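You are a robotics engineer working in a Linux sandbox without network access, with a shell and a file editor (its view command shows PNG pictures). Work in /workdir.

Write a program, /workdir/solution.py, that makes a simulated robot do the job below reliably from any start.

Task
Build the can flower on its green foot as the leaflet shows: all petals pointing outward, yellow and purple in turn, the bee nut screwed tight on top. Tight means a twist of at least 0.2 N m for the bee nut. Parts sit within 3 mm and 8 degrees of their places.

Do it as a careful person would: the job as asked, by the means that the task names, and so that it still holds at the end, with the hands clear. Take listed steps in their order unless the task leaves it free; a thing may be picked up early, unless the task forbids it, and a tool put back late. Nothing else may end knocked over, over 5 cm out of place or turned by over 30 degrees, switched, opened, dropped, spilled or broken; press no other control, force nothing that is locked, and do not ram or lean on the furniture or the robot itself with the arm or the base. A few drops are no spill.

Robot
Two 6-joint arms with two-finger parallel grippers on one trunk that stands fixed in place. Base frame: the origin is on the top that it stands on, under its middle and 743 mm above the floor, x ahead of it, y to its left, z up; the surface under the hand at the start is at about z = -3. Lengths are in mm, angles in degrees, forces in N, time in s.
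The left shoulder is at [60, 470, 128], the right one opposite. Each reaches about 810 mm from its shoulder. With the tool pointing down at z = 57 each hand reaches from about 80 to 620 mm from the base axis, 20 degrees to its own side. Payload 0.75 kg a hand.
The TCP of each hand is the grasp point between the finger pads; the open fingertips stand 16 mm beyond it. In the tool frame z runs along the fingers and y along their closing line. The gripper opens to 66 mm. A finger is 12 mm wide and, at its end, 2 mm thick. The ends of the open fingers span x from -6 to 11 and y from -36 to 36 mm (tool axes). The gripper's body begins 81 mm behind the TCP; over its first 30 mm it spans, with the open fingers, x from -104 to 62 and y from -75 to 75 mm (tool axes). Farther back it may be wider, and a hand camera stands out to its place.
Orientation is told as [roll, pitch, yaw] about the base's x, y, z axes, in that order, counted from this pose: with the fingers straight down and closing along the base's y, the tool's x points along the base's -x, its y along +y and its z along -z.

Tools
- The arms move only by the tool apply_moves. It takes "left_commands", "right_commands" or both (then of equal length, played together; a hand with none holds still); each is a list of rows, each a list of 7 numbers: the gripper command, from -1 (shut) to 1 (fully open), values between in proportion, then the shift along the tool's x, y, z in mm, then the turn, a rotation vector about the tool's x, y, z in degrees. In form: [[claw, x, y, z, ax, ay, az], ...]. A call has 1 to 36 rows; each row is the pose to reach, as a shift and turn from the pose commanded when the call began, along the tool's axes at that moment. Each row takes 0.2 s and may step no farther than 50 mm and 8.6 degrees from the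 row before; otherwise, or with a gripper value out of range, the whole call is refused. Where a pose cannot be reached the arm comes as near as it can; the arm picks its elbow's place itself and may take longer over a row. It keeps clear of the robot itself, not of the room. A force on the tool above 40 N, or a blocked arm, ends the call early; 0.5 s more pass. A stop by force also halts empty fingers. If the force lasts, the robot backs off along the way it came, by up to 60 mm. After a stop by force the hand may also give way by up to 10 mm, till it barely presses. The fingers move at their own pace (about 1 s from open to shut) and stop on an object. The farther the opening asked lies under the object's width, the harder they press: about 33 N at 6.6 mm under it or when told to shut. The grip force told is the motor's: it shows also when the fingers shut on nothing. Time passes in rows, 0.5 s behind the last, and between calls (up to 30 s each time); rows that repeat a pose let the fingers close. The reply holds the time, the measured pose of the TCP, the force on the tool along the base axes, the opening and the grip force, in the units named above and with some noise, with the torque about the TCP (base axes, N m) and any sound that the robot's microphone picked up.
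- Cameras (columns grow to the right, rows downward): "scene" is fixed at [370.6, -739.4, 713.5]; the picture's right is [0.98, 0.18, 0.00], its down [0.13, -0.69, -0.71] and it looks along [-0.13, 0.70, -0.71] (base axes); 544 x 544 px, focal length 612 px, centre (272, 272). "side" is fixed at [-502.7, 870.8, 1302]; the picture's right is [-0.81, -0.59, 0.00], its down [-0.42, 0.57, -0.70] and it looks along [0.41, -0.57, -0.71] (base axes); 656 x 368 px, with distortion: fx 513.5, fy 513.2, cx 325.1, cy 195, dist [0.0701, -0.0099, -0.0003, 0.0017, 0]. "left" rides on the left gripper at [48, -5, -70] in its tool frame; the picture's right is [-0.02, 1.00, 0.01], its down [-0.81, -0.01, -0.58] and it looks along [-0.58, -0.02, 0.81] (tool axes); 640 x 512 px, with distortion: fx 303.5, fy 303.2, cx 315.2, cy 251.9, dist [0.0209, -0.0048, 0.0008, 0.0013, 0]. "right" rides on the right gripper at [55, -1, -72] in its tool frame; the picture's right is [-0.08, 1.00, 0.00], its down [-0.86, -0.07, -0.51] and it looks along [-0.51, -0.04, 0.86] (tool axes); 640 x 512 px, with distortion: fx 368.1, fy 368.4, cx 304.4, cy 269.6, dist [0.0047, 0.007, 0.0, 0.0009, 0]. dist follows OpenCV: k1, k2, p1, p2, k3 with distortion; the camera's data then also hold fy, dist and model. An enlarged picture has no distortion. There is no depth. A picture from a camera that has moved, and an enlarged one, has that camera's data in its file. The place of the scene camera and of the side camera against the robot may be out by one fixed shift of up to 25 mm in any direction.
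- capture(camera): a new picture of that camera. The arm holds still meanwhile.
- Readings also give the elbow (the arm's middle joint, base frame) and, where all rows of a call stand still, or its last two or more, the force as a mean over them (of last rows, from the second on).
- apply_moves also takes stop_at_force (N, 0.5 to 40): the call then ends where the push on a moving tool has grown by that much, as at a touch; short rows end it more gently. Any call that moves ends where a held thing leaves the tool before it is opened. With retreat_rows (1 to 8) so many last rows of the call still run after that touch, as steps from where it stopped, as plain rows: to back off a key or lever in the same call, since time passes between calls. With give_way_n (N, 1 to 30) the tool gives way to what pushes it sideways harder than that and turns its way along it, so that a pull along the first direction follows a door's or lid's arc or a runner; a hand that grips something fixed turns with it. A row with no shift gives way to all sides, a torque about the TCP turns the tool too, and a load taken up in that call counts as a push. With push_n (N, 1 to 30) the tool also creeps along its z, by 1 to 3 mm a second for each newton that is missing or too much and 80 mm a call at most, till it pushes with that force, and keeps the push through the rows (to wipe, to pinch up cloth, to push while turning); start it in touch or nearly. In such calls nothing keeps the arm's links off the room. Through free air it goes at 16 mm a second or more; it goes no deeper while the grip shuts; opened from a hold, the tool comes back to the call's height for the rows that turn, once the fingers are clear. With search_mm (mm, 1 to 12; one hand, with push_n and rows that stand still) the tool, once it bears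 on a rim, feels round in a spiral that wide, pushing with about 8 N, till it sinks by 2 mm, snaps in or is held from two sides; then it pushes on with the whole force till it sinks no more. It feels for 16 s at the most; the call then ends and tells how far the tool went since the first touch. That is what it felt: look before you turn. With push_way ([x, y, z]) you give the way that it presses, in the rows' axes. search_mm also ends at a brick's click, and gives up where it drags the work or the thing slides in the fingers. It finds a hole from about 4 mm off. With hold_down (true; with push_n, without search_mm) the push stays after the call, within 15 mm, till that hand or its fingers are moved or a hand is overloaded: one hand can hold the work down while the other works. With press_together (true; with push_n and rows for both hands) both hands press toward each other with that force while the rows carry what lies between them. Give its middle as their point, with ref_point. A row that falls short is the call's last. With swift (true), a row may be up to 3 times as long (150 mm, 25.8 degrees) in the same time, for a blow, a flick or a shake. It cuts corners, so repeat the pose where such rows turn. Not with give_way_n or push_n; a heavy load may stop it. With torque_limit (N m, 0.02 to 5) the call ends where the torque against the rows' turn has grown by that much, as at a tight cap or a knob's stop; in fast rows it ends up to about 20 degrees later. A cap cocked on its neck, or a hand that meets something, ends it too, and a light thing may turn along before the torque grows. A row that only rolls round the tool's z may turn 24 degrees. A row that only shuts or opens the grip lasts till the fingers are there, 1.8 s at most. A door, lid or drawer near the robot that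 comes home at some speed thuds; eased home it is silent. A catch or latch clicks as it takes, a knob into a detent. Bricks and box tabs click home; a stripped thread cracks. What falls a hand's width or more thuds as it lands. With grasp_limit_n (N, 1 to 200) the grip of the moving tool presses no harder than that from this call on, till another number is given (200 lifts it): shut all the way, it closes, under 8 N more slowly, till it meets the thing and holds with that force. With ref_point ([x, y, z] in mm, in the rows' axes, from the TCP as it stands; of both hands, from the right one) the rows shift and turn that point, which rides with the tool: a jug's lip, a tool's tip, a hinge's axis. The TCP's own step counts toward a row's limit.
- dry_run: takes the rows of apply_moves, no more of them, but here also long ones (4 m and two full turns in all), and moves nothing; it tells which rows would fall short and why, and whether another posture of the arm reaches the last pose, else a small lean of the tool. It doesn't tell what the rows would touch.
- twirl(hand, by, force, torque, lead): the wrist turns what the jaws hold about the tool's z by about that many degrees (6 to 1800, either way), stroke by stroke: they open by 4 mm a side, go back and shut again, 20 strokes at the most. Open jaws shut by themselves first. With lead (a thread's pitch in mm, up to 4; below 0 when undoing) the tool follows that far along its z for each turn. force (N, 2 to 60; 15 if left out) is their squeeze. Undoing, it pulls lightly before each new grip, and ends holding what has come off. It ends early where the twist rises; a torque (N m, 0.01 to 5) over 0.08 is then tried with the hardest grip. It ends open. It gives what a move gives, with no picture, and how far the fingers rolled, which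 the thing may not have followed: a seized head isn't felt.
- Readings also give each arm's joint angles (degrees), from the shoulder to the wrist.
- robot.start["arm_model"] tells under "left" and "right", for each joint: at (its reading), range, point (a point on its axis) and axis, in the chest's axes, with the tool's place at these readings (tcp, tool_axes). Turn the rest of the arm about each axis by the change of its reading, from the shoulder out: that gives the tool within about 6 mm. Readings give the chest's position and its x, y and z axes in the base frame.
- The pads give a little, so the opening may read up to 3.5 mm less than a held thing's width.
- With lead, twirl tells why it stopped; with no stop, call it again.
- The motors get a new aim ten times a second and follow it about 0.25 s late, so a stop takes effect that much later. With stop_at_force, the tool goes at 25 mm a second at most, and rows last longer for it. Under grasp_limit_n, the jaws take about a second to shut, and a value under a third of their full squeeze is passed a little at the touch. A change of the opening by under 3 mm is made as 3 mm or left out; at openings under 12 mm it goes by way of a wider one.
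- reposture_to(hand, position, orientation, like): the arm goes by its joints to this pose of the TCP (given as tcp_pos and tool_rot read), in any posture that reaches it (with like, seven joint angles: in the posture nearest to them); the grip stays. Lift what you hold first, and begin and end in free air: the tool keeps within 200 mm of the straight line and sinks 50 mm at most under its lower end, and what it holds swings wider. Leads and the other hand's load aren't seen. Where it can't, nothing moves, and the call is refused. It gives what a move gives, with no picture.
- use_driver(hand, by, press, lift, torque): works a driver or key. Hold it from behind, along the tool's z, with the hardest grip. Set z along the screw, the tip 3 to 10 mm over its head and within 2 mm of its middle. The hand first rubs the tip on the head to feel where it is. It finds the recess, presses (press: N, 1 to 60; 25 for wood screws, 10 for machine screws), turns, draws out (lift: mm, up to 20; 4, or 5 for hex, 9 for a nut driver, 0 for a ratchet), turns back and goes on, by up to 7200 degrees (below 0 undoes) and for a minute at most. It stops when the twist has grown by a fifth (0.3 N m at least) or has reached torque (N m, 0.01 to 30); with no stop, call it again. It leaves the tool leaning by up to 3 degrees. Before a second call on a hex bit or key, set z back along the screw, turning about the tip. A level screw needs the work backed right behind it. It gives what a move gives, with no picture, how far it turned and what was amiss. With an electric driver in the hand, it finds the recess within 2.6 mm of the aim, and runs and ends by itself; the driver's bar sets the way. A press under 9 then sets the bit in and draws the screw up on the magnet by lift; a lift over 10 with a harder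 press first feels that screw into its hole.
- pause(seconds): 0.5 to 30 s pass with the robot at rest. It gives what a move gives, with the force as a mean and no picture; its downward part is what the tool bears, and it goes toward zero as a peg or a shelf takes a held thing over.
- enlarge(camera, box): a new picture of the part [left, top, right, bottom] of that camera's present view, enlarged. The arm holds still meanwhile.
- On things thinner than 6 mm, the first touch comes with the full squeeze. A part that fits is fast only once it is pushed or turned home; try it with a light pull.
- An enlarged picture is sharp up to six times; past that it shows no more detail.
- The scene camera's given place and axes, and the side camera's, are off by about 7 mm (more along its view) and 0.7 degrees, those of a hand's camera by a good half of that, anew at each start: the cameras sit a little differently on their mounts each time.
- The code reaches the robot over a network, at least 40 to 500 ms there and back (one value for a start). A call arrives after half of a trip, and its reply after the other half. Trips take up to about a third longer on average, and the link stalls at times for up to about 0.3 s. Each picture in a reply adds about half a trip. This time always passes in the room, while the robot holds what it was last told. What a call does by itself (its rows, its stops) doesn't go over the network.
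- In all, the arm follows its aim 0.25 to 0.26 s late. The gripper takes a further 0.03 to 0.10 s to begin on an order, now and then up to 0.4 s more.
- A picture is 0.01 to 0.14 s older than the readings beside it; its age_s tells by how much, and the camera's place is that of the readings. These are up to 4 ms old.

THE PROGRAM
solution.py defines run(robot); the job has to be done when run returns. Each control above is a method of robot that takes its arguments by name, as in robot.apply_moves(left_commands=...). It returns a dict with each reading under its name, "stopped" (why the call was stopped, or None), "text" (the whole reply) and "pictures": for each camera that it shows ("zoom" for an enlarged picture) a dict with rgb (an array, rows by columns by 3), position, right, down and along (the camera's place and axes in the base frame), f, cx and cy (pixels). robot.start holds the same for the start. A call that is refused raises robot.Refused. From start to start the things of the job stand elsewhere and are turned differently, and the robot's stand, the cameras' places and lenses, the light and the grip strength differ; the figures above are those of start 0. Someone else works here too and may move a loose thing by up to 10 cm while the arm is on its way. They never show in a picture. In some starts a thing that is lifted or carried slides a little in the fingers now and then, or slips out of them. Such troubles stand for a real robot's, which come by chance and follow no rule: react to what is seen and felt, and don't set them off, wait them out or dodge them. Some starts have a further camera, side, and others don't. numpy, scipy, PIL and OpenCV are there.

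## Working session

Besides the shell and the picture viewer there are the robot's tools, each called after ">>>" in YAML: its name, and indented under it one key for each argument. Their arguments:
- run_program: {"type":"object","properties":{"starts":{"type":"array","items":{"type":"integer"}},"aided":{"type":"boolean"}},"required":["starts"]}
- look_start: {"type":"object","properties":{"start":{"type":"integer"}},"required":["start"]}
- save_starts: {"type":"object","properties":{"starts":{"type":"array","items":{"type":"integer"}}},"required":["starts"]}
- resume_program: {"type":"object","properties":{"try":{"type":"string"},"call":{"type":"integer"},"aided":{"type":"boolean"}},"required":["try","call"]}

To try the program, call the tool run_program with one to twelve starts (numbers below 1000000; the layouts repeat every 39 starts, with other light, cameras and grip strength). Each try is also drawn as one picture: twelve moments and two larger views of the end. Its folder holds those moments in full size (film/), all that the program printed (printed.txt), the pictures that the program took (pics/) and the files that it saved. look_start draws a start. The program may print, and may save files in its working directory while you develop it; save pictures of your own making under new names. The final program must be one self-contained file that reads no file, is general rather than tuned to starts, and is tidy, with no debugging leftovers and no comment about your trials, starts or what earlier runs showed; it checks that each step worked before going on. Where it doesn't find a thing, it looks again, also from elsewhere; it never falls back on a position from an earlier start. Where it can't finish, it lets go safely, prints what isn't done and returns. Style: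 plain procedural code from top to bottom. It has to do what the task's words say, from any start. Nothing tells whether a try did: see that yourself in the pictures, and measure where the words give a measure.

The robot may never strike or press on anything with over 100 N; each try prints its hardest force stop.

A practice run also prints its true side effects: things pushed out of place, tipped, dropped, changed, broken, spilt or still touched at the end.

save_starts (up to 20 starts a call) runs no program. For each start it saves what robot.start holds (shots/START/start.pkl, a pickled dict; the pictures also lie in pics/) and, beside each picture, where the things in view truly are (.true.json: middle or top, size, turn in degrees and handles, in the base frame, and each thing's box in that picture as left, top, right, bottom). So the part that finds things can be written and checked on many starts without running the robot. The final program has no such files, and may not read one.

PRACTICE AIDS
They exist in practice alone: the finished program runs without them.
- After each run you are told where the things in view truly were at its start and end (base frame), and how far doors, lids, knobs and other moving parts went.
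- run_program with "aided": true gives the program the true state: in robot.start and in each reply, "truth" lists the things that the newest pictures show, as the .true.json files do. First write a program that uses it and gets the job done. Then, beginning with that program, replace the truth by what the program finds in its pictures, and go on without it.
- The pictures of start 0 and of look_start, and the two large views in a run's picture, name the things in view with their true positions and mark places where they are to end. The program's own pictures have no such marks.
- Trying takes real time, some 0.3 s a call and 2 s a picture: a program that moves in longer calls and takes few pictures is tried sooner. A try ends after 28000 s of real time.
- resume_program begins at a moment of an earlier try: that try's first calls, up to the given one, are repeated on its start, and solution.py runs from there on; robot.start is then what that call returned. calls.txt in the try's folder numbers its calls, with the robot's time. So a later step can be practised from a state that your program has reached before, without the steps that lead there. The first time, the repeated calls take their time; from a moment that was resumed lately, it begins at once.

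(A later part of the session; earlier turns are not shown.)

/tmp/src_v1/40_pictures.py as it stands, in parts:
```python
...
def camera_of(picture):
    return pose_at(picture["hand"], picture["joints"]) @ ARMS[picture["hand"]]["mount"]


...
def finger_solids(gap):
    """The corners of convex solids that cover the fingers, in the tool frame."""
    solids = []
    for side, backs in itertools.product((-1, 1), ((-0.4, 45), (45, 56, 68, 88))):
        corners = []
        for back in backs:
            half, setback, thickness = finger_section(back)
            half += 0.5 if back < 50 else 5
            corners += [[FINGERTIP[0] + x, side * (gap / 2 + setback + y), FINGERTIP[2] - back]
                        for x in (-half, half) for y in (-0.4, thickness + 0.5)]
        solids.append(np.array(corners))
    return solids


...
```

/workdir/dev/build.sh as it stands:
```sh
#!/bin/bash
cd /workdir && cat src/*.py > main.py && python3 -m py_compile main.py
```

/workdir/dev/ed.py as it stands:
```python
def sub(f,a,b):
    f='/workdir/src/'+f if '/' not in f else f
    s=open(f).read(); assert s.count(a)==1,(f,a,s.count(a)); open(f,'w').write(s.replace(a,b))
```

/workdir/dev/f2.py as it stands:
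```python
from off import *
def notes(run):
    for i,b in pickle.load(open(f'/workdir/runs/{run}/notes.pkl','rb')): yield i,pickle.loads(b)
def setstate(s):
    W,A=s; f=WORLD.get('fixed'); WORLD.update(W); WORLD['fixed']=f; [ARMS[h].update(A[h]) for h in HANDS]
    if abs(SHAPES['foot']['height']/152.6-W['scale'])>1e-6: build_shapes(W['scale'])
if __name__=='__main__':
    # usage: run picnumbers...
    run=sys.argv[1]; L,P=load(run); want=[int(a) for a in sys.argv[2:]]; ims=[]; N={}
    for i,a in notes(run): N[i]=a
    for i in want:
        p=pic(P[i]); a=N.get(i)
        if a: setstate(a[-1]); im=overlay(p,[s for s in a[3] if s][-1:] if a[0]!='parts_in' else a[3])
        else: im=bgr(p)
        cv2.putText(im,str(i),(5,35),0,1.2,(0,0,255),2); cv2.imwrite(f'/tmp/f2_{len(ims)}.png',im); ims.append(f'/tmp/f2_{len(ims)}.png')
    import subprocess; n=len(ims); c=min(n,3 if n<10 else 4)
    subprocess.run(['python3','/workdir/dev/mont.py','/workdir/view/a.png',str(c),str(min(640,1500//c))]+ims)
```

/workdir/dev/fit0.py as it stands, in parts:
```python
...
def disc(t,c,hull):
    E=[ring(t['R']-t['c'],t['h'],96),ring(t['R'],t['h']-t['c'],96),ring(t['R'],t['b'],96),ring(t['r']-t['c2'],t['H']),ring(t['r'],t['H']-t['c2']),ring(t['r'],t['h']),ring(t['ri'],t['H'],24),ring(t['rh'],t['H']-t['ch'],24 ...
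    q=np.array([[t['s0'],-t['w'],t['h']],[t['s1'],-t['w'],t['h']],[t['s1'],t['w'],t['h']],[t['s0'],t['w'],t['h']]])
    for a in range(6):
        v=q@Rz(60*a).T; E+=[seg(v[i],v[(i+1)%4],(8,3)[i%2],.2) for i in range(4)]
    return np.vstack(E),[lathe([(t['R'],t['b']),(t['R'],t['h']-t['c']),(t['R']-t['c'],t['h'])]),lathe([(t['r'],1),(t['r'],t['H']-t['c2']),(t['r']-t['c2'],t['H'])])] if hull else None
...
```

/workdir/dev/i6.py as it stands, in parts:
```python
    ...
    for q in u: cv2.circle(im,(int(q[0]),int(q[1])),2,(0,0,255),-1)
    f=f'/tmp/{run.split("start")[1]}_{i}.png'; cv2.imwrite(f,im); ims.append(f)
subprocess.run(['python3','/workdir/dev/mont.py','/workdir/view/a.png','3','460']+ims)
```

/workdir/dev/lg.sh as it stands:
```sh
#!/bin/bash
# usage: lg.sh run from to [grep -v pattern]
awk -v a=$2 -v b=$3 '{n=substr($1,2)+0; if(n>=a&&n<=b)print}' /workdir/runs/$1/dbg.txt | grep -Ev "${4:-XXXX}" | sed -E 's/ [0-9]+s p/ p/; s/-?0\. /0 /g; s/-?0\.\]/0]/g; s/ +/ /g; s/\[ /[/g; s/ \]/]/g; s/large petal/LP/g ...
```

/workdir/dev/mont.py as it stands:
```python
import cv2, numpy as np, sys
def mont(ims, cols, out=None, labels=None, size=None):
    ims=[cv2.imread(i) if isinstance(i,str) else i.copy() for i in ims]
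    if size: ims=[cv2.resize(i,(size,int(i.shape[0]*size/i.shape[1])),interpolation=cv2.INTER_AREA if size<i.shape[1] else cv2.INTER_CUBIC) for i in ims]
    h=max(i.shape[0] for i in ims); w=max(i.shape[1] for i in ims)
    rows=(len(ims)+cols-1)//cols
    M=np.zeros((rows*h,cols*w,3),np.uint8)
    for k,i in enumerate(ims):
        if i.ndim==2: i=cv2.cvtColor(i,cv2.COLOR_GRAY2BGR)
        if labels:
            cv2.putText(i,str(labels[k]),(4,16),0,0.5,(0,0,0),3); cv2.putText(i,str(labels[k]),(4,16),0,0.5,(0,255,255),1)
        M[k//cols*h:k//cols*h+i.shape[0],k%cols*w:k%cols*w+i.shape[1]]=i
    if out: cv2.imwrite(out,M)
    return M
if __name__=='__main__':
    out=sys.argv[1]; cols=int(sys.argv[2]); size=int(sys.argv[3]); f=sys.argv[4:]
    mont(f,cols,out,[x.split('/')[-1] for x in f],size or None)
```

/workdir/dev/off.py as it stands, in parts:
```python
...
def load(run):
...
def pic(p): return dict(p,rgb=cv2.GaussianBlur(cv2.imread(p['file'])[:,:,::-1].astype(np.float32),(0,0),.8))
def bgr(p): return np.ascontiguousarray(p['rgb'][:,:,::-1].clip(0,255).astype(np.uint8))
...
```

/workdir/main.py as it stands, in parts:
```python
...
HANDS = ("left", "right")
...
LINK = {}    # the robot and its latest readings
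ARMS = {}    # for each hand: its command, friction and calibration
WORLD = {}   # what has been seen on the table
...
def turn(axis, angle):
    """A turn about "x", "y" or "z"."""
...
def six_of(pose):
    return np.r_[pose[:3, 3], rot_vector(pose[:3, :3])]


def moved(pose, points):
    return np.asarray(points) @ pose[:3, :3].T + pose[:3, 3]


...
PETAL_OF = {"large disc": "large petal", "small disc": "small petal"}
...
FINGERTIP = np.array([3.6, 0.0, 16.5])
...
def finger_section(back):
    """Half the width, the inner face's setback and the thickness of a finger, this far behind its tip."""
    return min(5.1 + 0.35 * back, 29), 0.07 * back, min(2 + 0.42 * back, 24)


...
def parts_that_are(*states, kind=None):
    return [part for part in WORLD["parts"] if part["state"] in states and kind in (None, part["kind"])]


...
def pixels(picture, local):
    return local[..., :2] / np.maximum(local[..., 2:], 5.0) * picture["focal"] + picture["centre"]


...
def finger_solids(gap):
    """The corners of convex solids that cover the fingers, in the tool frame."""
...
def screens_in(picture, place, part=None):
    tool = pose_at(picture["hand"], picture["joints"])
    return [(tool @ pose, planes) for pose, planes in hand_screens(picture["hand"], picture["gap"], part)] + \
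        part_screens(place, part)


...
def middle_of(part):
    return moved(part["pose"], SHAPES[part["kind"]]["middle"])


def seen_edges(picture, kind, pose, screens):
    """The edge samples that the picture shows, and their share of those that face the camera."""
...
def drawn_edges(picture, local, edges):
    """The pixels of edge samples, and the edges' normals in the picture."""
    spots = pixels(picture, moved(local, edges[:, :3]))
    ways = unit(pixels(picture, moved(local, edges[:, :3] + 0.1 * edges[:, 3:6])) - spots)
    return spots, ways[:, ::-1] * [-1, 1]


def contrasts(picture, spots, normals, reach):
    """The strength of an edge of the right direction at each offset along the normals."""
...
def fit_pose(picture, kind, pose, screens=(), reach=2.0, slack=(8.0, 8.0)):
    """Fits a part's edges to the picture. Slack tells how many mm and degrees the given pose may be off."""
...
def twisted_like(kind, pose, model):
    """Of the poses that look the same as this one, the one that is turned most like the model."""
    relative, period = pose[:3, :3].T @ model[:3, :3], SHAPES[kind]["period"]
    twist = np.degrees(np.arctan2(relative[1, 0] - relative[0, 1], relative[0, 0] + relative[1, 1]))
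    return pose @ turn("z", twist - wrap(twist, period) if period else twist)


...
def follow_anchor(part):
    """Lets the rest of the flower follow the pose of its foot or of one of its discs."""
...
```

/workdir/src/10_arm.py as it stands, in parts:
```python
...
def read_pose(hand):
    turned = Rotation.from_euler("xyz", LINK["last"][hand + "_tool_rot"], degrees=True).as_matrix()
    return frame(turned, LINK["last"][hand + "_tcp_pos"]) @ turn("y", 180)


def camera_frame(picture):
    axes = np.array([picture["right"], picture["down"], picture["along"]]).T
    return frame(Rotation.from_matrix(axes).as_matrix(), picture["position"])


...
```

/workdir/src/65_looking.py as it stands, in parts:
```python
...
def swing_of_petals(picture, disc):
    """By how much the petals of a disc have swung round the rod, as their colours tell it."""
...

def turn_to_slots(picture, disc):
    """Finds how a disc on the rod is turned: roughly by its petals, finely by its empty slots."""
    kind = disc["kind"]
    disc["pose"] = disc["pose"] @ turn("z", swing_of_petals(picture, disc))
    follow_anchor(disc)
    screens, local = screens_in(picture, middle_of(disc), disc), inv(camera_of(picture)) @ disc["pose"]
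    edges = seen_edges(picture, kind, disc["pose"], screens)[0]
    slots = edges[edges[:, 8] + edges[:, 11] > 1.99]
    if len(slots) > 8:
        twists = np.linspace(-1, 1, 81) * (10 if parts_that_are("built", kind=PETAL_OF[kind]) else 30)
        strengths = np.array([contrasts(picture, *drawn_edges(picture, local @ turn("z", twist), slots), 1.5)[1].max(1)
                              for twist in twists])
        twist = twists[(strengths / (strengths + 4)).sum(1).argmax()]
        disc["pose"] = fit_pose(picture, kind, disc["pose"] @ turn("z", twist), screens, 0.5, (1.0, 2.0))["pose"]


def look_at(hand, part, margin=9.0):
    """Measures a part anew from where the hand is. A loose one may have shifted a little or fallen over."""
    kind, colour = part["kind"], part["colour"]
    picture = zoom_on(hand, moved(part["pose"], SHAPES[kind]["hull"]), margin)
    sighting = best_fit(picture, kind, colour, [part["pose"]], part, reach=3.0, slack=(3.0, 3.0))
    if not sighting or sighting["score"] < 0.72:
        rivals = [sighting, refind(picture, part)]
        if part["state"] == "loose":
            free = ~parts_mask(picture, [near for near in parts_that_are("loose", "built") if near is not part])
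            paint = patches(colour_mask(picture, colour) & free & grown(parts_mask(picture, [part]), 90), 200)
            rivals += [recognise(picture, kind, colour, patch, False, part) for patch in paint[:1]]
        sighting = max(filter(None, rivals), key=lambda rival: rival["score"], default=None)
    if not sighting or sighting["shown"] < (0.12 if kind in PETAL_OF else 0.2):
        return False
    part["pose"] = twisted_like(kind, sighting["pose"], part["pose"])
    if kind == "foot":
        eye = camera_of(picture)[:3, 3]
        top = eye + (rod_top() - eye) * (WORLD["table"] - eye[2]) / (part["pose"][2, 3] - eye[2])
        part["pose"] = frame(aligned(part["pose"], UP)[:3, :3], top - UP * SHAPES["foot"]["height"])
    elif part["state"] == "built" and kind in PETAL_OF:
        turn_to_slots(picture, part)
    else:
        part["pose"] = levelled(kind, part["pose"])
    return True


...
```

View /workdir/view/a.png

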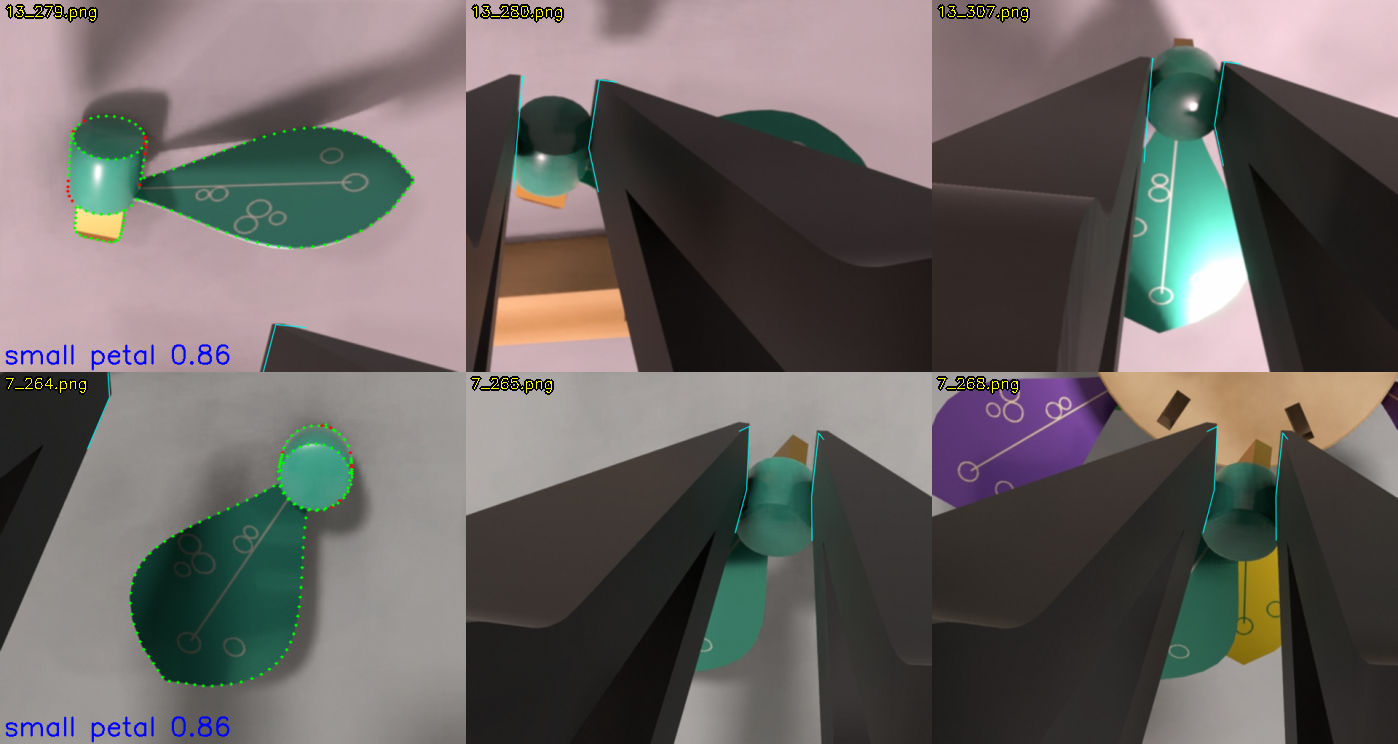

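```bash
cd /workdir/dev && python3 - <<'EOF'
import pickle,glob,sys,numpy as np
sys.path.insert(0,'/workdir'); from main import *
R=[]
for s in range(42):
    st=pickle.load(open(f'/workdir/shots/{s}/start.pkl','rb')); LINK['last']=st
    for h in HANDS: R.append((inv(read_pose(h))@camera_frame(st['pictures'][h]))[:3,3])
R=np.array(R); print(R.min(0),R.max(0),R.mean(0),R.std(0))
EOF
cat > i9.py <<'EOF'
from f2 import *
import subprocess
ims=[]
for arg in sys.argv[1:]:
    if 'start' in arg:
        run=arg; L,P=load(run); N=dict(notes(run)); continue
    i=int(arg); p=pic(P[i]); setstate(N[i][-1]); im=np.uint8(255*(bgr(p)/255.)**.6); m=ARMS[p['hand']]['mount']
    for k,c in enumerate(finger_solids(p['gap'])):
        c=c.reshape(-1,4,3)
        segs=[(r[a],r[b]) for r in c for a,b in ((0,1),(1,3),(3,2),(2,0))]+[(a,b) for r,t in zip(c,c[1:]) for a,b in zip(r,t)]
        for a,b in segs:
            l=moved(inv(m),np.linspace(a,b,60)); u=pixels(p,l[l[:,2]>5])
            if len(u)>1: cv2.polylines(im,[u.round().astype(np.int32)],False,(0,255,0) if k%2 else (255,255,0),1)
    cv2.putText(im,str(m[:3,3].round()),(5,500),0,1,(0,0,255),2)
    f=f'/tmp/{run.split("start")[1]}_{i}.png'; cv2.imwrite(f,im); ims.append(f)
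subprocess.run(['python3','/workdir/dev/mont.py','/workdir/view/a.png','3','520']+ims)
EOF
export OMP_NUM_THREADS=1; cd ..; dev/lg.sh 038_start12 340 505 'settle'; cd dev; python3 i9.py 038_start13 307 280 300 038_start12 217 232 246
```

```text
[ 43.51738253 -10.19373676 -74.47736871] [ 56.48837913   8.94319838 -66.47164956] [ 49.74339113  -0.88992777 -70.56629522] [3.30133565 4.98623166 2.25020311]
[340 p205] in_hand T [0.95/0.72] gap 10.0 [0 0 0] [0 0 0]
[344 p206] look_at LP T [0.89/0.98] [0.4 -0.7 0.4] [-0.2 0 0.2]
[344 p206] MOVE LP yellow loose [383. 22. 8.] tilt 23 0.7 l az -180 lean 16 steps 1 3
[347 p207] look_at LP T [0.85/1.00] [-0.4 0.5 0.1] [0.5 0.8 -0.1]
[358 p207] dip 4.2 [-0.3 0.4 0.1]
[361 p208] in_hand T [0.83/0.45, 0.86/0.45] gap 10.0 [-0.2 0.3 -0.7] [-3.4 1.9 1.4]
[361 p208] MOVE LP yellow held [383. 22. 8.] tilt 24 0.7 l az -178 lean 14 steps 1 3
[363 p209] look_at large disc T [0.81/0.24] [0.2 -0.4 -0.6] [0.2 -0.3 1.2]
[365 p210] in_hand T [0.86/0.49] gap 10.0 [0 0 -0.3] [0.6 -0.6 0.2]
[366 p211] past 0.77/0.22 [0 0.2 0.1]
[368 p211] dip push 11.2 [-1. 0.8 -0.5]
[369 p211] push [-0.6 -0.3 1.2] [1.9, -1.9, 4.0]
[370 p212] in_hand T [0.82/0.49, 0.82/0.49] gap 10.0 [0.1 0 -0.5] [-0.1 -0.6 0]
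[374 p213] look_at LP T [0.87/0.96] [-0.5 -0.1 -0.4] [-1.2 2.9 -0.3]
[374 p213] MOVE LP purple loose [333. 21. 8.] tilt 23 0.0 l az -180 lean -0 steps 1 0
[376 p214] look_at LP T [0.85/1.00] [0 0.3 -0.6] [-0.2 -0.3 0]
[380 p214] dip 3.3 [-1. 0 -0.1]
[383 p215] in_hand T [0.87/0.43] gap 10.0 [-0.1 -0.2 -0.3] [1.9 0 -0.8]
[383 p215] MOVE LP purple held [333. 21. 7.] tilt 22 0.0 l az 179 lean 0 steps 1 0
[385 p216] look_at large disc T [0.84/0.24] [0.2 -0.1 0.2] [1.5 -2. -13.2]
[387 p217] in_hand T [0.81/0.44, 0.80/0.44] gap 10.0 [-0.2 -0.1 0.2] [0.3 0 0.1]
[388 p218] past 0.82/0.23 [-0.1 0.1 -0.3]
[390 p218] dip push 11.6 [-0.6 0.3 1.7]
[391 p218] dip push 3.2 [-0.6 0.4 3.2]
[392 p218] STEP-SETBACK the LP did not go in
[392 p218] MOVE LP purple held [333. 21. 7.] tilt 22 2.5 l az 179 lean 0 steps 1 0
[394 p219] look_at large disc T [0.84/0.22] [-0.3 0.2 0.2] [-1.6 1.5 -12.2]
[396 p220] in_hand T [0.84/0.43, 0.84/0.43] gap 10.0 [-0.1 0.1 0.2] [-0.6 0 -0.1]
[397 p221] past 0.69/0.22 [-0.1 0 0]
[399 p221] dip push 12.1 [0.4 0.1 2.4]
[400 p221] dip push 3.9 [0.6 -0.1 3.6]
[401 p221] STEP-SETBACK the LP did not go in
[401 p221] MOVE LP purple held [333. 21. 7.] tilt 22 2.5 l az 179 lean 0 steps 1 2
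[403 p222] look_at large disc T [0.82/0.26] [-0.2 0 -0.1] [0.1 -0.2 -8.8]
[405 p223] in_hand T [0.93/0.44] gap 10.0 [0 0 -0.4] [0 -1.2 0.2]
[406 p224] past 0.80/0.25 [-0.1 -0.3 -0.1]
[408 p224] dip push 12.5 [0.1 -0.4 2.6]
[409 p224] dip push 4.1 [0.1 -0.3 3.9]
[410 p224] STEP-SETBACK the LP did not go in
[410 p224] MOVE LP purple held [333. 21. 7.] tilt 22 3.3 l az 179 lean 1 steps 1 0
[412 p225] look_at large disc T [0.74/0.22] [0.1 -0.5 0.3] [-0.5 0 -11.3]
[414 p226] in_hand T [None, None, 0.92/0.39] gap 9.6 [-0.2 0 0.3] [-0.9 -0.1 -7.]
[415 p227] past 0.80/0.24 [-0.1 -0.2 -0.1]
[415 p227] STEP-SETBACK the way is out of reach
[417 p228] in_hand T [0.88/0.38] gap 9.6 [0.1 0 -0.2] [0.5 0 -0.1]
[419 p228] dip push 6.6 [0.1 1.5 -2.9]
[421 p228] SET_ASIDE left None calls 6
[421 p228] MOVE LP yellow loose [280 -75. 14.] tilt 0 0.2 l az 0 lean -8 steps 1 5
[423 p229] look_at LP T [0.75/1.00] [-0.4 -0.3 -0.8] [-0.7 -0.1 0]
[429 p229] dip 5.1 [0.2 -0.7 2.3]
[430 p229] dip 2.3 [0.4 -1.1 2.]
[431 p229] dip 2.0 [0.3 -0.4 -1.4]
[434 p230] in_hand T [0.81/0.39, 0.81/0.38] gap 10.0 [0.2 0 -0.4] [-0.4 0.1 0.4]
[434 p230] MOVE LP yellow held [280 -75. 13.] tilt 1 0.0 l az 0 lean -8 steps 1 5
[436 p231] look_at large disc T [0.65/0.37, 0.65/0.37] [-0.1 0 -0.3] [-0.2 0.1 -8.1]
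[438 p232] in_hand T [0.82/0.38, 0.82/0.38] gap 10.0 [0 0 0.2] [-0.3 -0.1 0]
[439 p233] past 0.63/0.33 [0 0.4 0]
[444 p233] dip push 12.3 [0.6 -0.9 4.]
[445 p233] dip push 5.5 [1. -1.2 5.1]
[446 p233] STEP-SETBACK the LP did not go in
[446 p233] MOVE LP yellow held [280 -75. 13.] tilt 1 2.5 l az 0 lean -8 steps 1 1
[448 p234] look_at large disc T [0.73/0.35] [0.7 0.6 0.4] [0.5 -0.4 -6.9]
[450 p235] in_hand T [0.89/0.39] gap 10.0 [0.2 -0.1 -0.2] [1.2 1.4 0.1]
[451 p236] past 0.68/0.35 [-0.1 -0.2 -0.2]
[453 p236] dip push 11.1 [0 0.2 2.3]
[454 p236] dip push 3.8 [0.1 0.1 3.5]
[455 p236] STEP-SETBACK the LP did not go in
[455 p236] MOVE LP yellow held [280 -75. 13.] tilt 1 2.5 l az 1 lean -9 steps 1 5
[457 p237] look_at large disc False [None, None] [0 0 0] [0 0 0]
[459 p238] look_at large disc T [0.74/0.52] [-0.9 0 -0.2] [-0.3 0.5 -46.2]
[459 p238] STEP-SETBACK the flower has been moved
[459 p238] MOVE LP yellow held [280 -75. 13.] tilt 1 0.0 l az 1 lean -9 steps 1 5
[461 p239] look_at large disc T [0.67/0.37, 0.71/0.36] [-0.2 0.1 -0.1] [0.1 -0.1 -7.3]
[463 p240] in_hand T [0.83/0.39, 0.84/0.39] gap 10.0 [-0.1 0 0.2] [-0.2 -0.1 0]
[464 p241] past 0.54/0.31 [1.2 -0.5 -0.2]
[475 p241] dip push 12.5 [-0.3 0.9 4.1]
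[476 p241] dip push 5.6 [-0.4 0.4 5.2]
[477 p241] STEP-SETBACK the LP did not go in
[479 p242] in_hand T [0.85/0.42] gap 9.6 [0.3 -0.1 -0.4] [1. 0.7 5.3]
[481 p242] dip push 4.3 [1.9 1.5 -1.7]
[483 p242] SET_ASIDE left None calls 6
[483 p242] MOVE LP yellow loose [204. -7. 8.] tilt 23 0.0 l az -180 lean -0 steps 1 5
[485 p243] look_at LP T [0.87/1.00] [-0.4 0.3 -0.5] [0.1 -0.3 0.1]
[491 p243] dip 3.4 [-0.3 -0.6 -0.4]
[494 p244] in_hand T [0.87/0.43] gap 10.0 [-0.3 0.2 0.1] [-1.9 0 0.8]
[494 p244] MOVE LP yellow held [204. -7. 7.] tilt 23 0.0 l az -179 lean -0 steps 1 5
[496 p245] look_at large disc T [0.67/0.25, 0.66/0.25] [0.3 -0.4 0] [0.1 -1.5 0.5]
[498 p246] in_hand T [None, None, 0.94/0.52] gap 10.0 [-1. -0.2 -0.3] [1.1 -1.9 15.9]
[498 p246] STEP-SETBACK the LP has slid in the fingers
[498 p246] MOVE LP yellow held [204. -7. 7.] tilt 23 3.8 l az -163 lean 2 steps 1 1
[500 p247] look_at large disc False [None, None] [0 0 0] [0 0 0]
[501 p247] STOPPED apply_moves stopped in row 4 (left hand): the held thing left the tool; the commanded pose is now the measured one
[501 p247] STEP-SETBACK stopped in row 4 (left hand): the held thing left the tool; the commanded pose is now the measured one
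[503 p247] NOTE_SLIP left the LP has slipped out of the fingers calls 2
[503 p247] STEP-SETBACK the LP has slipped out of the fingers
[505 p247] END [LP] 14 [0.0]
```

View /workdir/view/a.png

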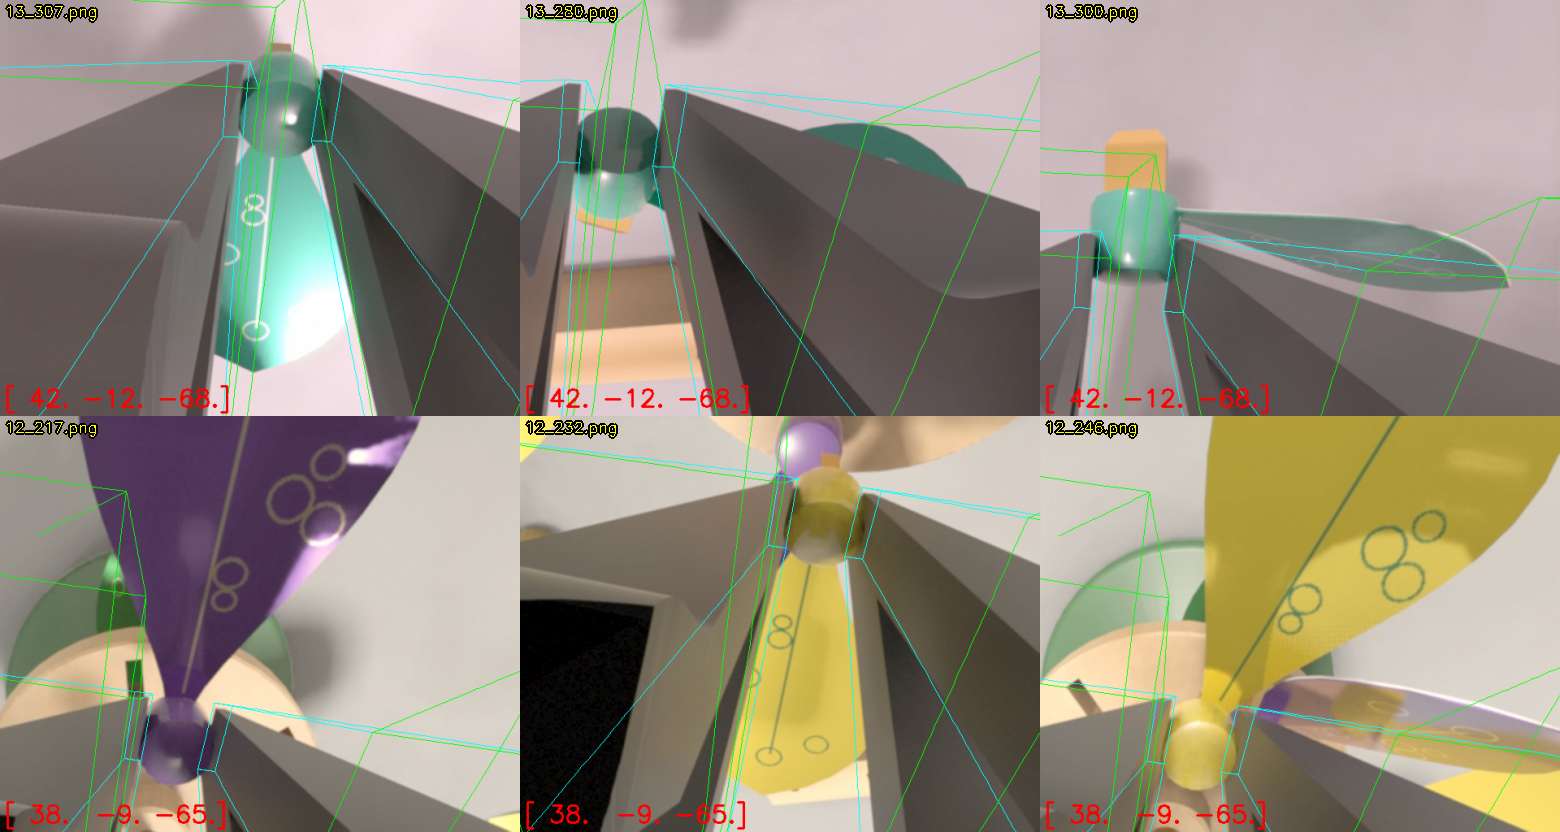

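```bash
cd /workdir/dev && export OMP_NUM_THREADS=1; python3 v.py 038_start12 209 216 218 219 221 222 224 225 227 231 234 238; grep -E "look_at large disc" ../runs/038_start12/dbg.txt | cut -c1-20 | tr '\n' ' '
```

```text
[291 296s p194]   lo [319 334s p199]   lo [332 357s p202]   lo [363 401s p209]   lo [385 431s p216]   lo [394 440s p219]   lo [403 452s p222]   lo [412 464s p225]   lo [436 495s p231]   lo [448 512s p234]   lo [457 524s p237]   lo [459 526s p238]   lo [461 528s p239]   lo [496 577s p245]   lo [500 584s p247]   lo 
```

View /workdir/view/a.png

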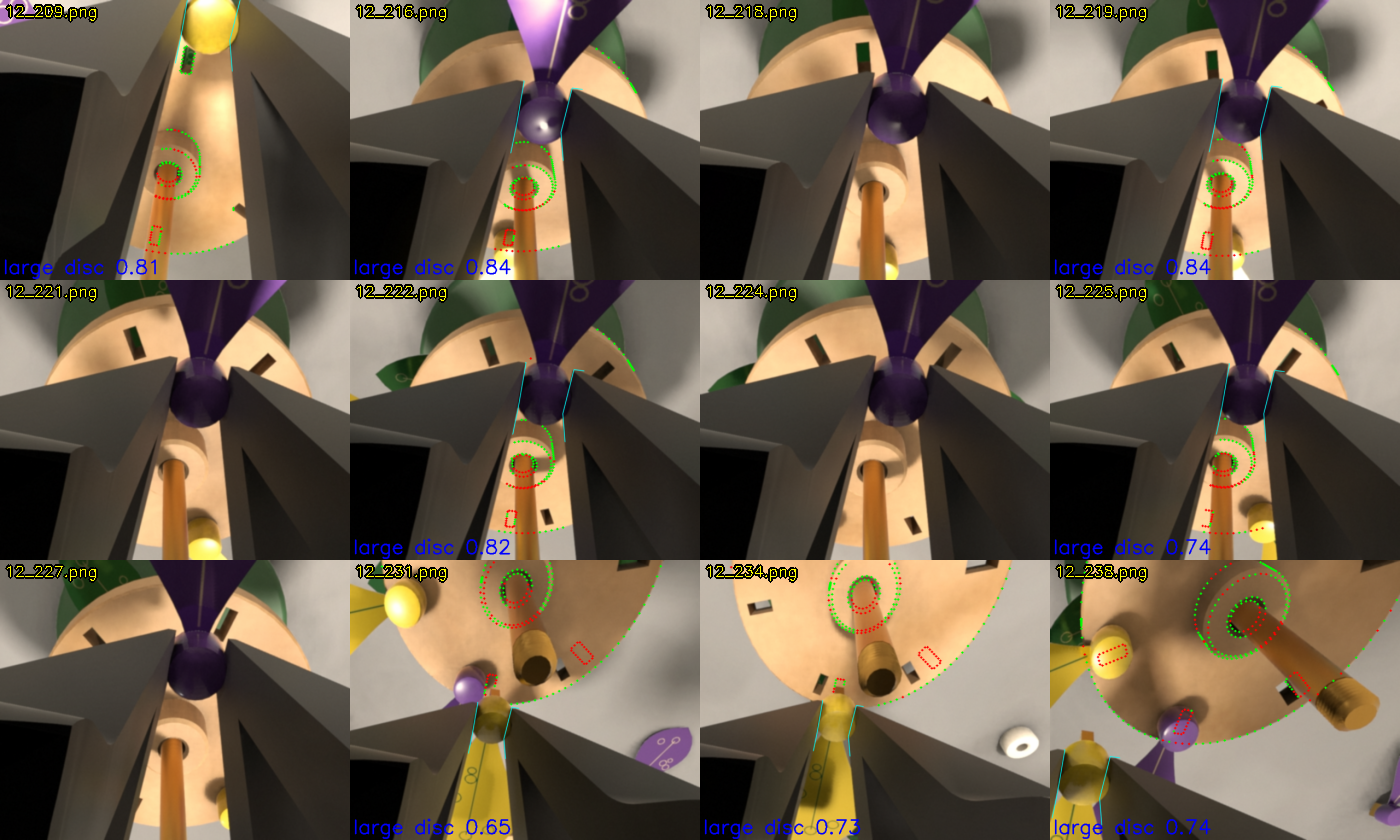

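```bash
cd /workdir && cat > /tmp/p3.py <<'EOF'
import sys; sys.path.insert(0,'/workdir/dev')
from ed import sub
sub('40_pictures.py','''    for side, backs in itertools.product((-1, 1), ((-0.4, 45), (45, 56, 68, 88))):
        corners = []
        for back in backs:
            half, setback, thickness = finger_section(back)
            half += 0.5 if back < 50 else 5
            corners += [[FINGERTIP[0] + x, side * (gap / 2 + setback + y), FINGERTIP[2] - back]
                        for x in (-half, half) for y in (-0.4, thickness + 0.5)]
''','''    for side, backs in itertools.product((-1, 1), ((-0.4, 52), (52, 68, 88))):
        corners = []
        for back in backs:
            half, setback, thickness = finger_section(back)
            faces = [(half + 0.5, -0.4), (half + 0.5 - 0.06 * back, thickness + 0.5)] if back < 60 else [(28, 0), (28, 30)]
            corners += [[FINGERTIP[0] + way * x, side * (gap / 2 + setback + y), FINGERTIP[2] - back]
                        for way in (-1, 1) for x, y in faces]
''')
EOF
python3 /tmp/p3.py; dev/build.sh; cd dev; export OMP_NUM_THREADS=1; python3 - <<'EOF'
import pickle,glob
for d in sorted(glob.glob('/workdir/runs/03[78]_start*')):
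    W,A=pickle.load(open(sorted(glob.glob(d+'/state_*.pkl'))[0],'rb'))
    print(d[-11:],[(list(map(int,a['mount'][:3,3].round())),float(round(a['finger_score'],2))) for h,a in A.items()],end='; ')
EOF
grep -m3 "look_at large disc" ../runs/038_start{2,7}/dbg.txt | cut -c1-50;  python3 i9.py 038_start13 307 280 038_start12 209 231 234 216
```

```text
/037_start0 [([46, -3, -61], 0.85), ([54, 1, -70], 0.85)]; /037_start2 [([51, -6, -72], 1.0), ([54, 6, -71], 0.73)]; 037_start29 [([44, 0, -67], 0.96), ([43, 4, -64], 0.85)]; /037_start3 [([49, -8, -67], 1.0), ([53, 0, -72], 1.0)]; /037_start4 [([54, -2, -71], 1.0), ([51, 5, -71], 0.92)]; /037_start5 [([49, 5, -63], 1.0), ([51, 4, -70], 1.0)]; /037_start6 [([55, -6, -74], 0.92), ([47, -4, -76], 1.0)]; /037_start7 [([48, 3, -67], 0.75), ([53, -7, -70], 1.0)]; 038_start10 [([54, -4, -73], 0.98), ([57, -4, -71], 0.9)]; 038_start11 [([49, 4, -68], 0.88), ([51, -2, -65], 1.0)]; 038_start12 [([38, -9, -65], 0.88), ([48, -5, -67], 1.0)]; 038_start13 [([42, -12, -68], 0.94), ([48, 11, -71], 1.0)]; /038_start2 [([51, -6, -72], 1.0), ([53, 6, -71], 0.71)]; /038_start7 [([48, 3, -67], 0.75), ([53, -7, -70], 1.0)]; /038_start8 [([43, -1, -72], 1.0), ([52, 8, -63], 1.0)]; /038_start9 [([50, 0, -67], 1.0), ([52, -3, -75], 0.79)]; ../runs/038_start2/dbg.txt:[306 386s p175]   look_
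../runs/038_start2/dbg.txt:[329 420s p180]   look_
../runs/038_start2/dbg.txt:[362 492s p186]   look_
../runs/038_start7/dbg.txt:[297 332s p167]   look_
../runs/038_start7/dbg.txt:[324 366s p172]   look_
../runs/038_start7/dbg.txt:[340 393s p175]   look_
```

View /workdir/view/a.png

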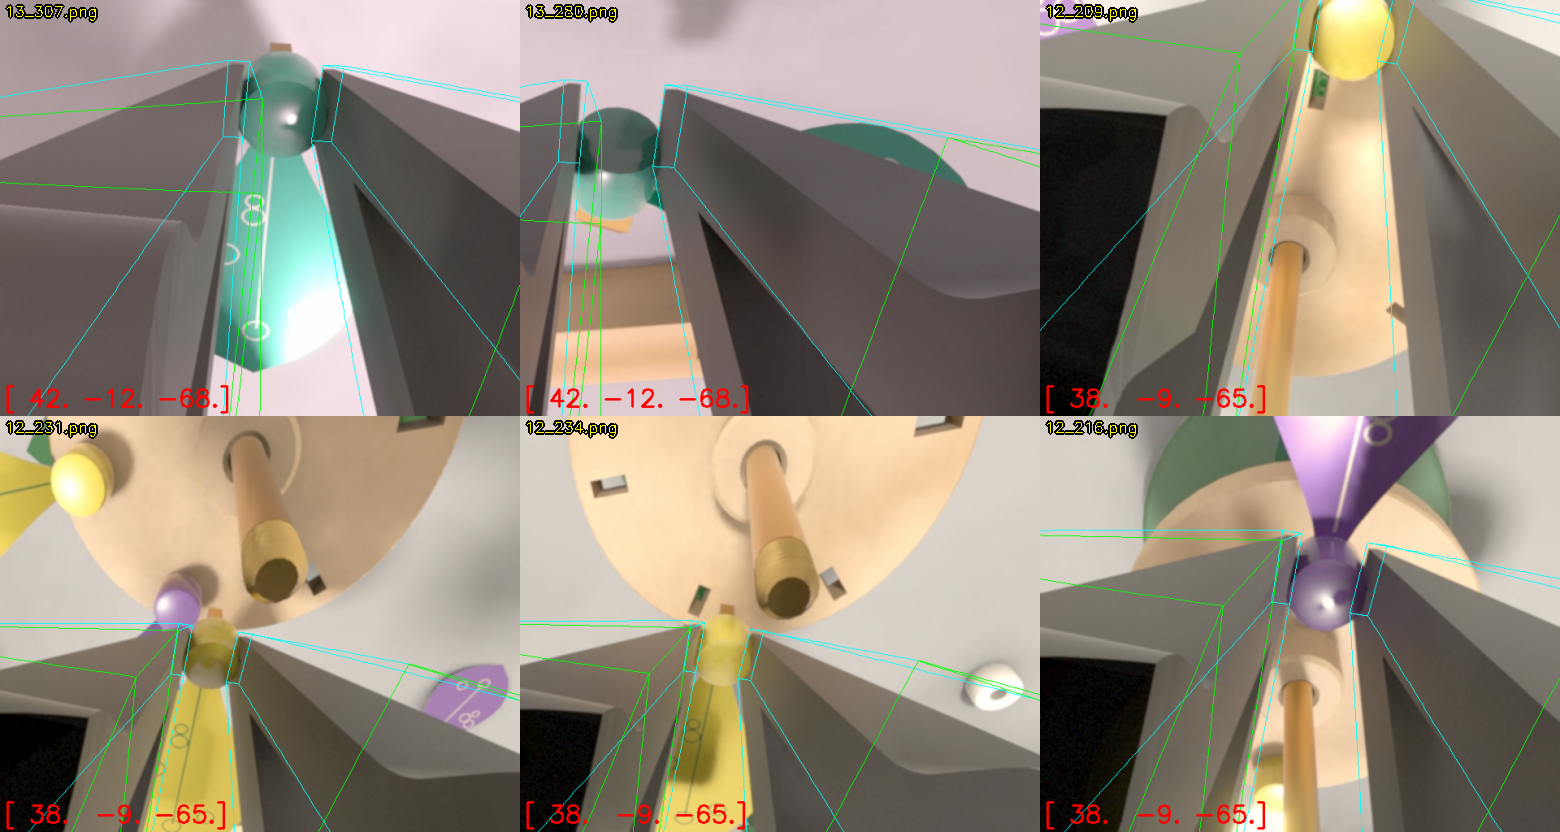

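```bash
cd /workdir && cat > /tmp/p4.py <<'EOF'
import sys; sys.path.insert(0,'/workdir/dev')
from ed import sub
sub('40_pictures.py','''    solids = []
    for side, backs in itertools.product((-1, 1), ((-0.4, 52), (52, 68, 88))):
        corners = []
        for back in backs:
            half, setback, thickness = finger_section(back)
            faces = [(half + 0.5, -0.4), (half + 0.5 - 0.06 * back, thickness + 0.5)] if back < 60 else [(28, 0), (28, 30)]
            corners += [[FINGERTIP[0] + way * x, side * (gap / 2 + setback + y), FINGERTIP[2] - back]
                        for way in (-1, 1) for x, y in faces]
        solids.append(np.array(corners))
    return solids
''','''    rim = np.array([[5.6, -0.4, 0.4], [5.6, 2.5, 0.4], [22, 4.4, -52], [20, 28, -52],
                    [26.5, 6.6, -68], [26.5, 35, -68], [26.5, 8, -88], [26.5, 35, -88]]) + [0, gap / 2, 0]
    return [FINGERTIP + np.vstack([corners * [way, side, 1] for way in (-1, 1)])
            for side in (-1, 1) for corners in (rim[:4], rim[2:])]
''')
sub('65_looking.py','''def turn_to_slots(picture, disc):
    """Finds how a disc on the rod is turned: roughly by its petals, finely by its empty slots."""
    kind = disc["kind"]
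    disc["pose"] = disc["pose"] @ turn("z", swing_of_petals(picture, disc))
    follow_anchor(disc)
    screens, local = screens_in(picture, middle_of(disc), disc), inv(camera_of(picture)) @ disc["pose"]
    edges = seen_edges(picture, kind, disc["pose"], screens)[0]
    slots = edges[edges[:, 8] + edges[:, 11] > 1.99]
    if len(slots) > 8:
        twists = np.linspace(-1, 1, 81) * (10 if parts_that_are("built", kind=PETAL_OF[kind]) else 30)
        strengths = np.array([contrasts(picture, *drawn_edges(picture, local @ turn("z", twist), slots), 1.5)[1].max(1)
                              for twist in twists])
        twist = twists[(strengths / (strengths + 4)).sum(1).argmax()]
        disc["pose"] = fit_pose(picture, kind, disc["pose"] @ turn("z", twist), screens, 0.5, (1.0, 2.0))["pose"]
''','''def slot_match(picture, disc, twists):
    """For each twist of a disc, how clearly the picture shows the edges of its empty slots: from 0 to 1."""
    follow_anchor(disc)
    local = inv(camera_of(picture)) @ disc["pose"]
    edges = seen_edges(picture, disc["kind"], disc["pose"], screens_in(picture, middle_of(disc), disc))[0]
    slots = edges[edges[:, 8] + edges[:, 11] > 1.99]
    if len(slots) < 14:
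        return np.zeros(len(twists))
    strengths = np.array([contrasts(picture, *drawn_edges(picture, local @ turn("z", twist), slots), 1.5)[1].max(1)
                          for twist in twists])
    return (strengths / (strengths + 4)).mean(1)


def turn_to_slots(picture, disc):
    """Finds how a disc on the rod is turned: by its empty slots, if need be after a rough guess by its petals.

    Tells whether it is sure of that.
    """
    kind, seen = disc["kind"], disc["pose"]
    planted, swing = len(parts_that_are("built", kind=PETAL_OF[kind])), swing_of_petals(picture, disc)
    twists = np.linspace(-1, 1, 81) * (12 if planted else 30)
    for guess in (swing, 0):
        disc["pose"] = seen @ turn("z", guess)
        if planted == 6:
            return True
        pose = disc["pose"] @ turn("z", twists[slot_match(picture, disc, twists).argmax()])
        disc["pose"] = fit_pose(picture, kind, pose, screens_in(picture, middle_of(disc), disc), 0.5, (1.0, 2.0))["pose"]
        if slot_match(picture, disc, [0])[0] > 0.6:
            return True
    disc["pose"] = seen
    follow_anchor(disc)
    return False
''')
sub('65_looking.py','''        turn_to_slots(picture, part)
    else:''','''        return turn_to_slots(picture, part)
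    else:''')
EOF
python3 /tmp/p4.py; dev/build.sh; cd dev; cat > j1.py <<'EOF'
from f2 import *
R=[]
for d in sorted(glob.glob('/workdir/runs/038_start*')):
    run=d.split('/')[-1]; L,P=load(run)
    for i,a in notes(run):
        if a[0]!='look_at': continue
        setstate(a[-1]); part=WORLD['parts'][a[2]]; S=[s for s in a[3] if s]
        if part['kind'] not in PETAL_OF or part['state']!='built' or not S: continue
        p=pic(P[i]); b=part['pose']; part['pose']=twisted_like(part['kind'],max(S,key=lambda s:s['score'])['pose'],b); n=len(parts_that_are('built',kind=PETAL_OF[part['kind']]))
        sw=swing_of_petals(p,part); ok=turn_to_slots(p,part); tw=np.arange(-25,26); m=slot_match(p,part,tw); dy=six_of(inv(b)@part['pose'])[5]
        R.append((n,m[25],m[abs(tw)>2].max(),sw,dy))
        if n<6 and m[25]<.72 or abs(dy)>5 or abs(sw-dy)>6: print(run[9:],i,n,ok,'m %.2f 2nd %.2f swing %d dy %.1f'%R[-1][1:],end=' | ')
R=np.array(R); A=R[R[:,0]<6]; print(); print(len(R),np.percentile(A[:,1],[5,10,25,50,90]),np.percentile(A[A[:,1]>.7,2],[10,50,90,97,100]))
EOF
export OMP_NUM_THREADS=1; python3 j1.py
```

```text
10 331 6 True m 0.00 2nd 0.00 swing -9 dy -9.0 | 12 216 2 False m 0.00 2nd 0.00 swing -6 dy -0.2 | 12 219 2 False m 0.00 2nd 0.00 swing -15 dy -0.2 | 12 222 2 False m 0.00 2nd 0.00 swing 0 dy 0.5 | 12 225 2 False m 0.00 2nd 0.00 swing -6 dy -2.3 | 12 231 2 False m 0.29 2nd 0.46 swing -43 dy -0.3 | 12 234 2 True m 0.93 2nd 0.43 swing 0 dy -13.0 | 12 238 2 False m 0.19 2nd 0.35 swing -52 dy -0.2 | 12 239 2 False m 0.32 2nd 0.36 swing -37 dy -6.1 | 12 245 2 False m 0.00 2nd 0.00 swing 0 dy 0.5 | 2 320 6 True m 0.00 2nd 0.00 swing -17 dy -17.8 | 7 256 1 True m 0.94 2nd 0.52 swing -4 dy 4.4 | 8 326 6 True m 0.00 2nd 0.00 swing -27 dy -27.0 | 9 297 5 True m 0.96 2nd 0.46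 swing -8 dy -6.2 | 9 335 6 True m 0.00 2nd 0.00 swing -19 dy -18.9 | 
194 [0.31 0.88 0.92 0.94 0.96] [0.42 0.45 0.5  0.53 0.83]
```

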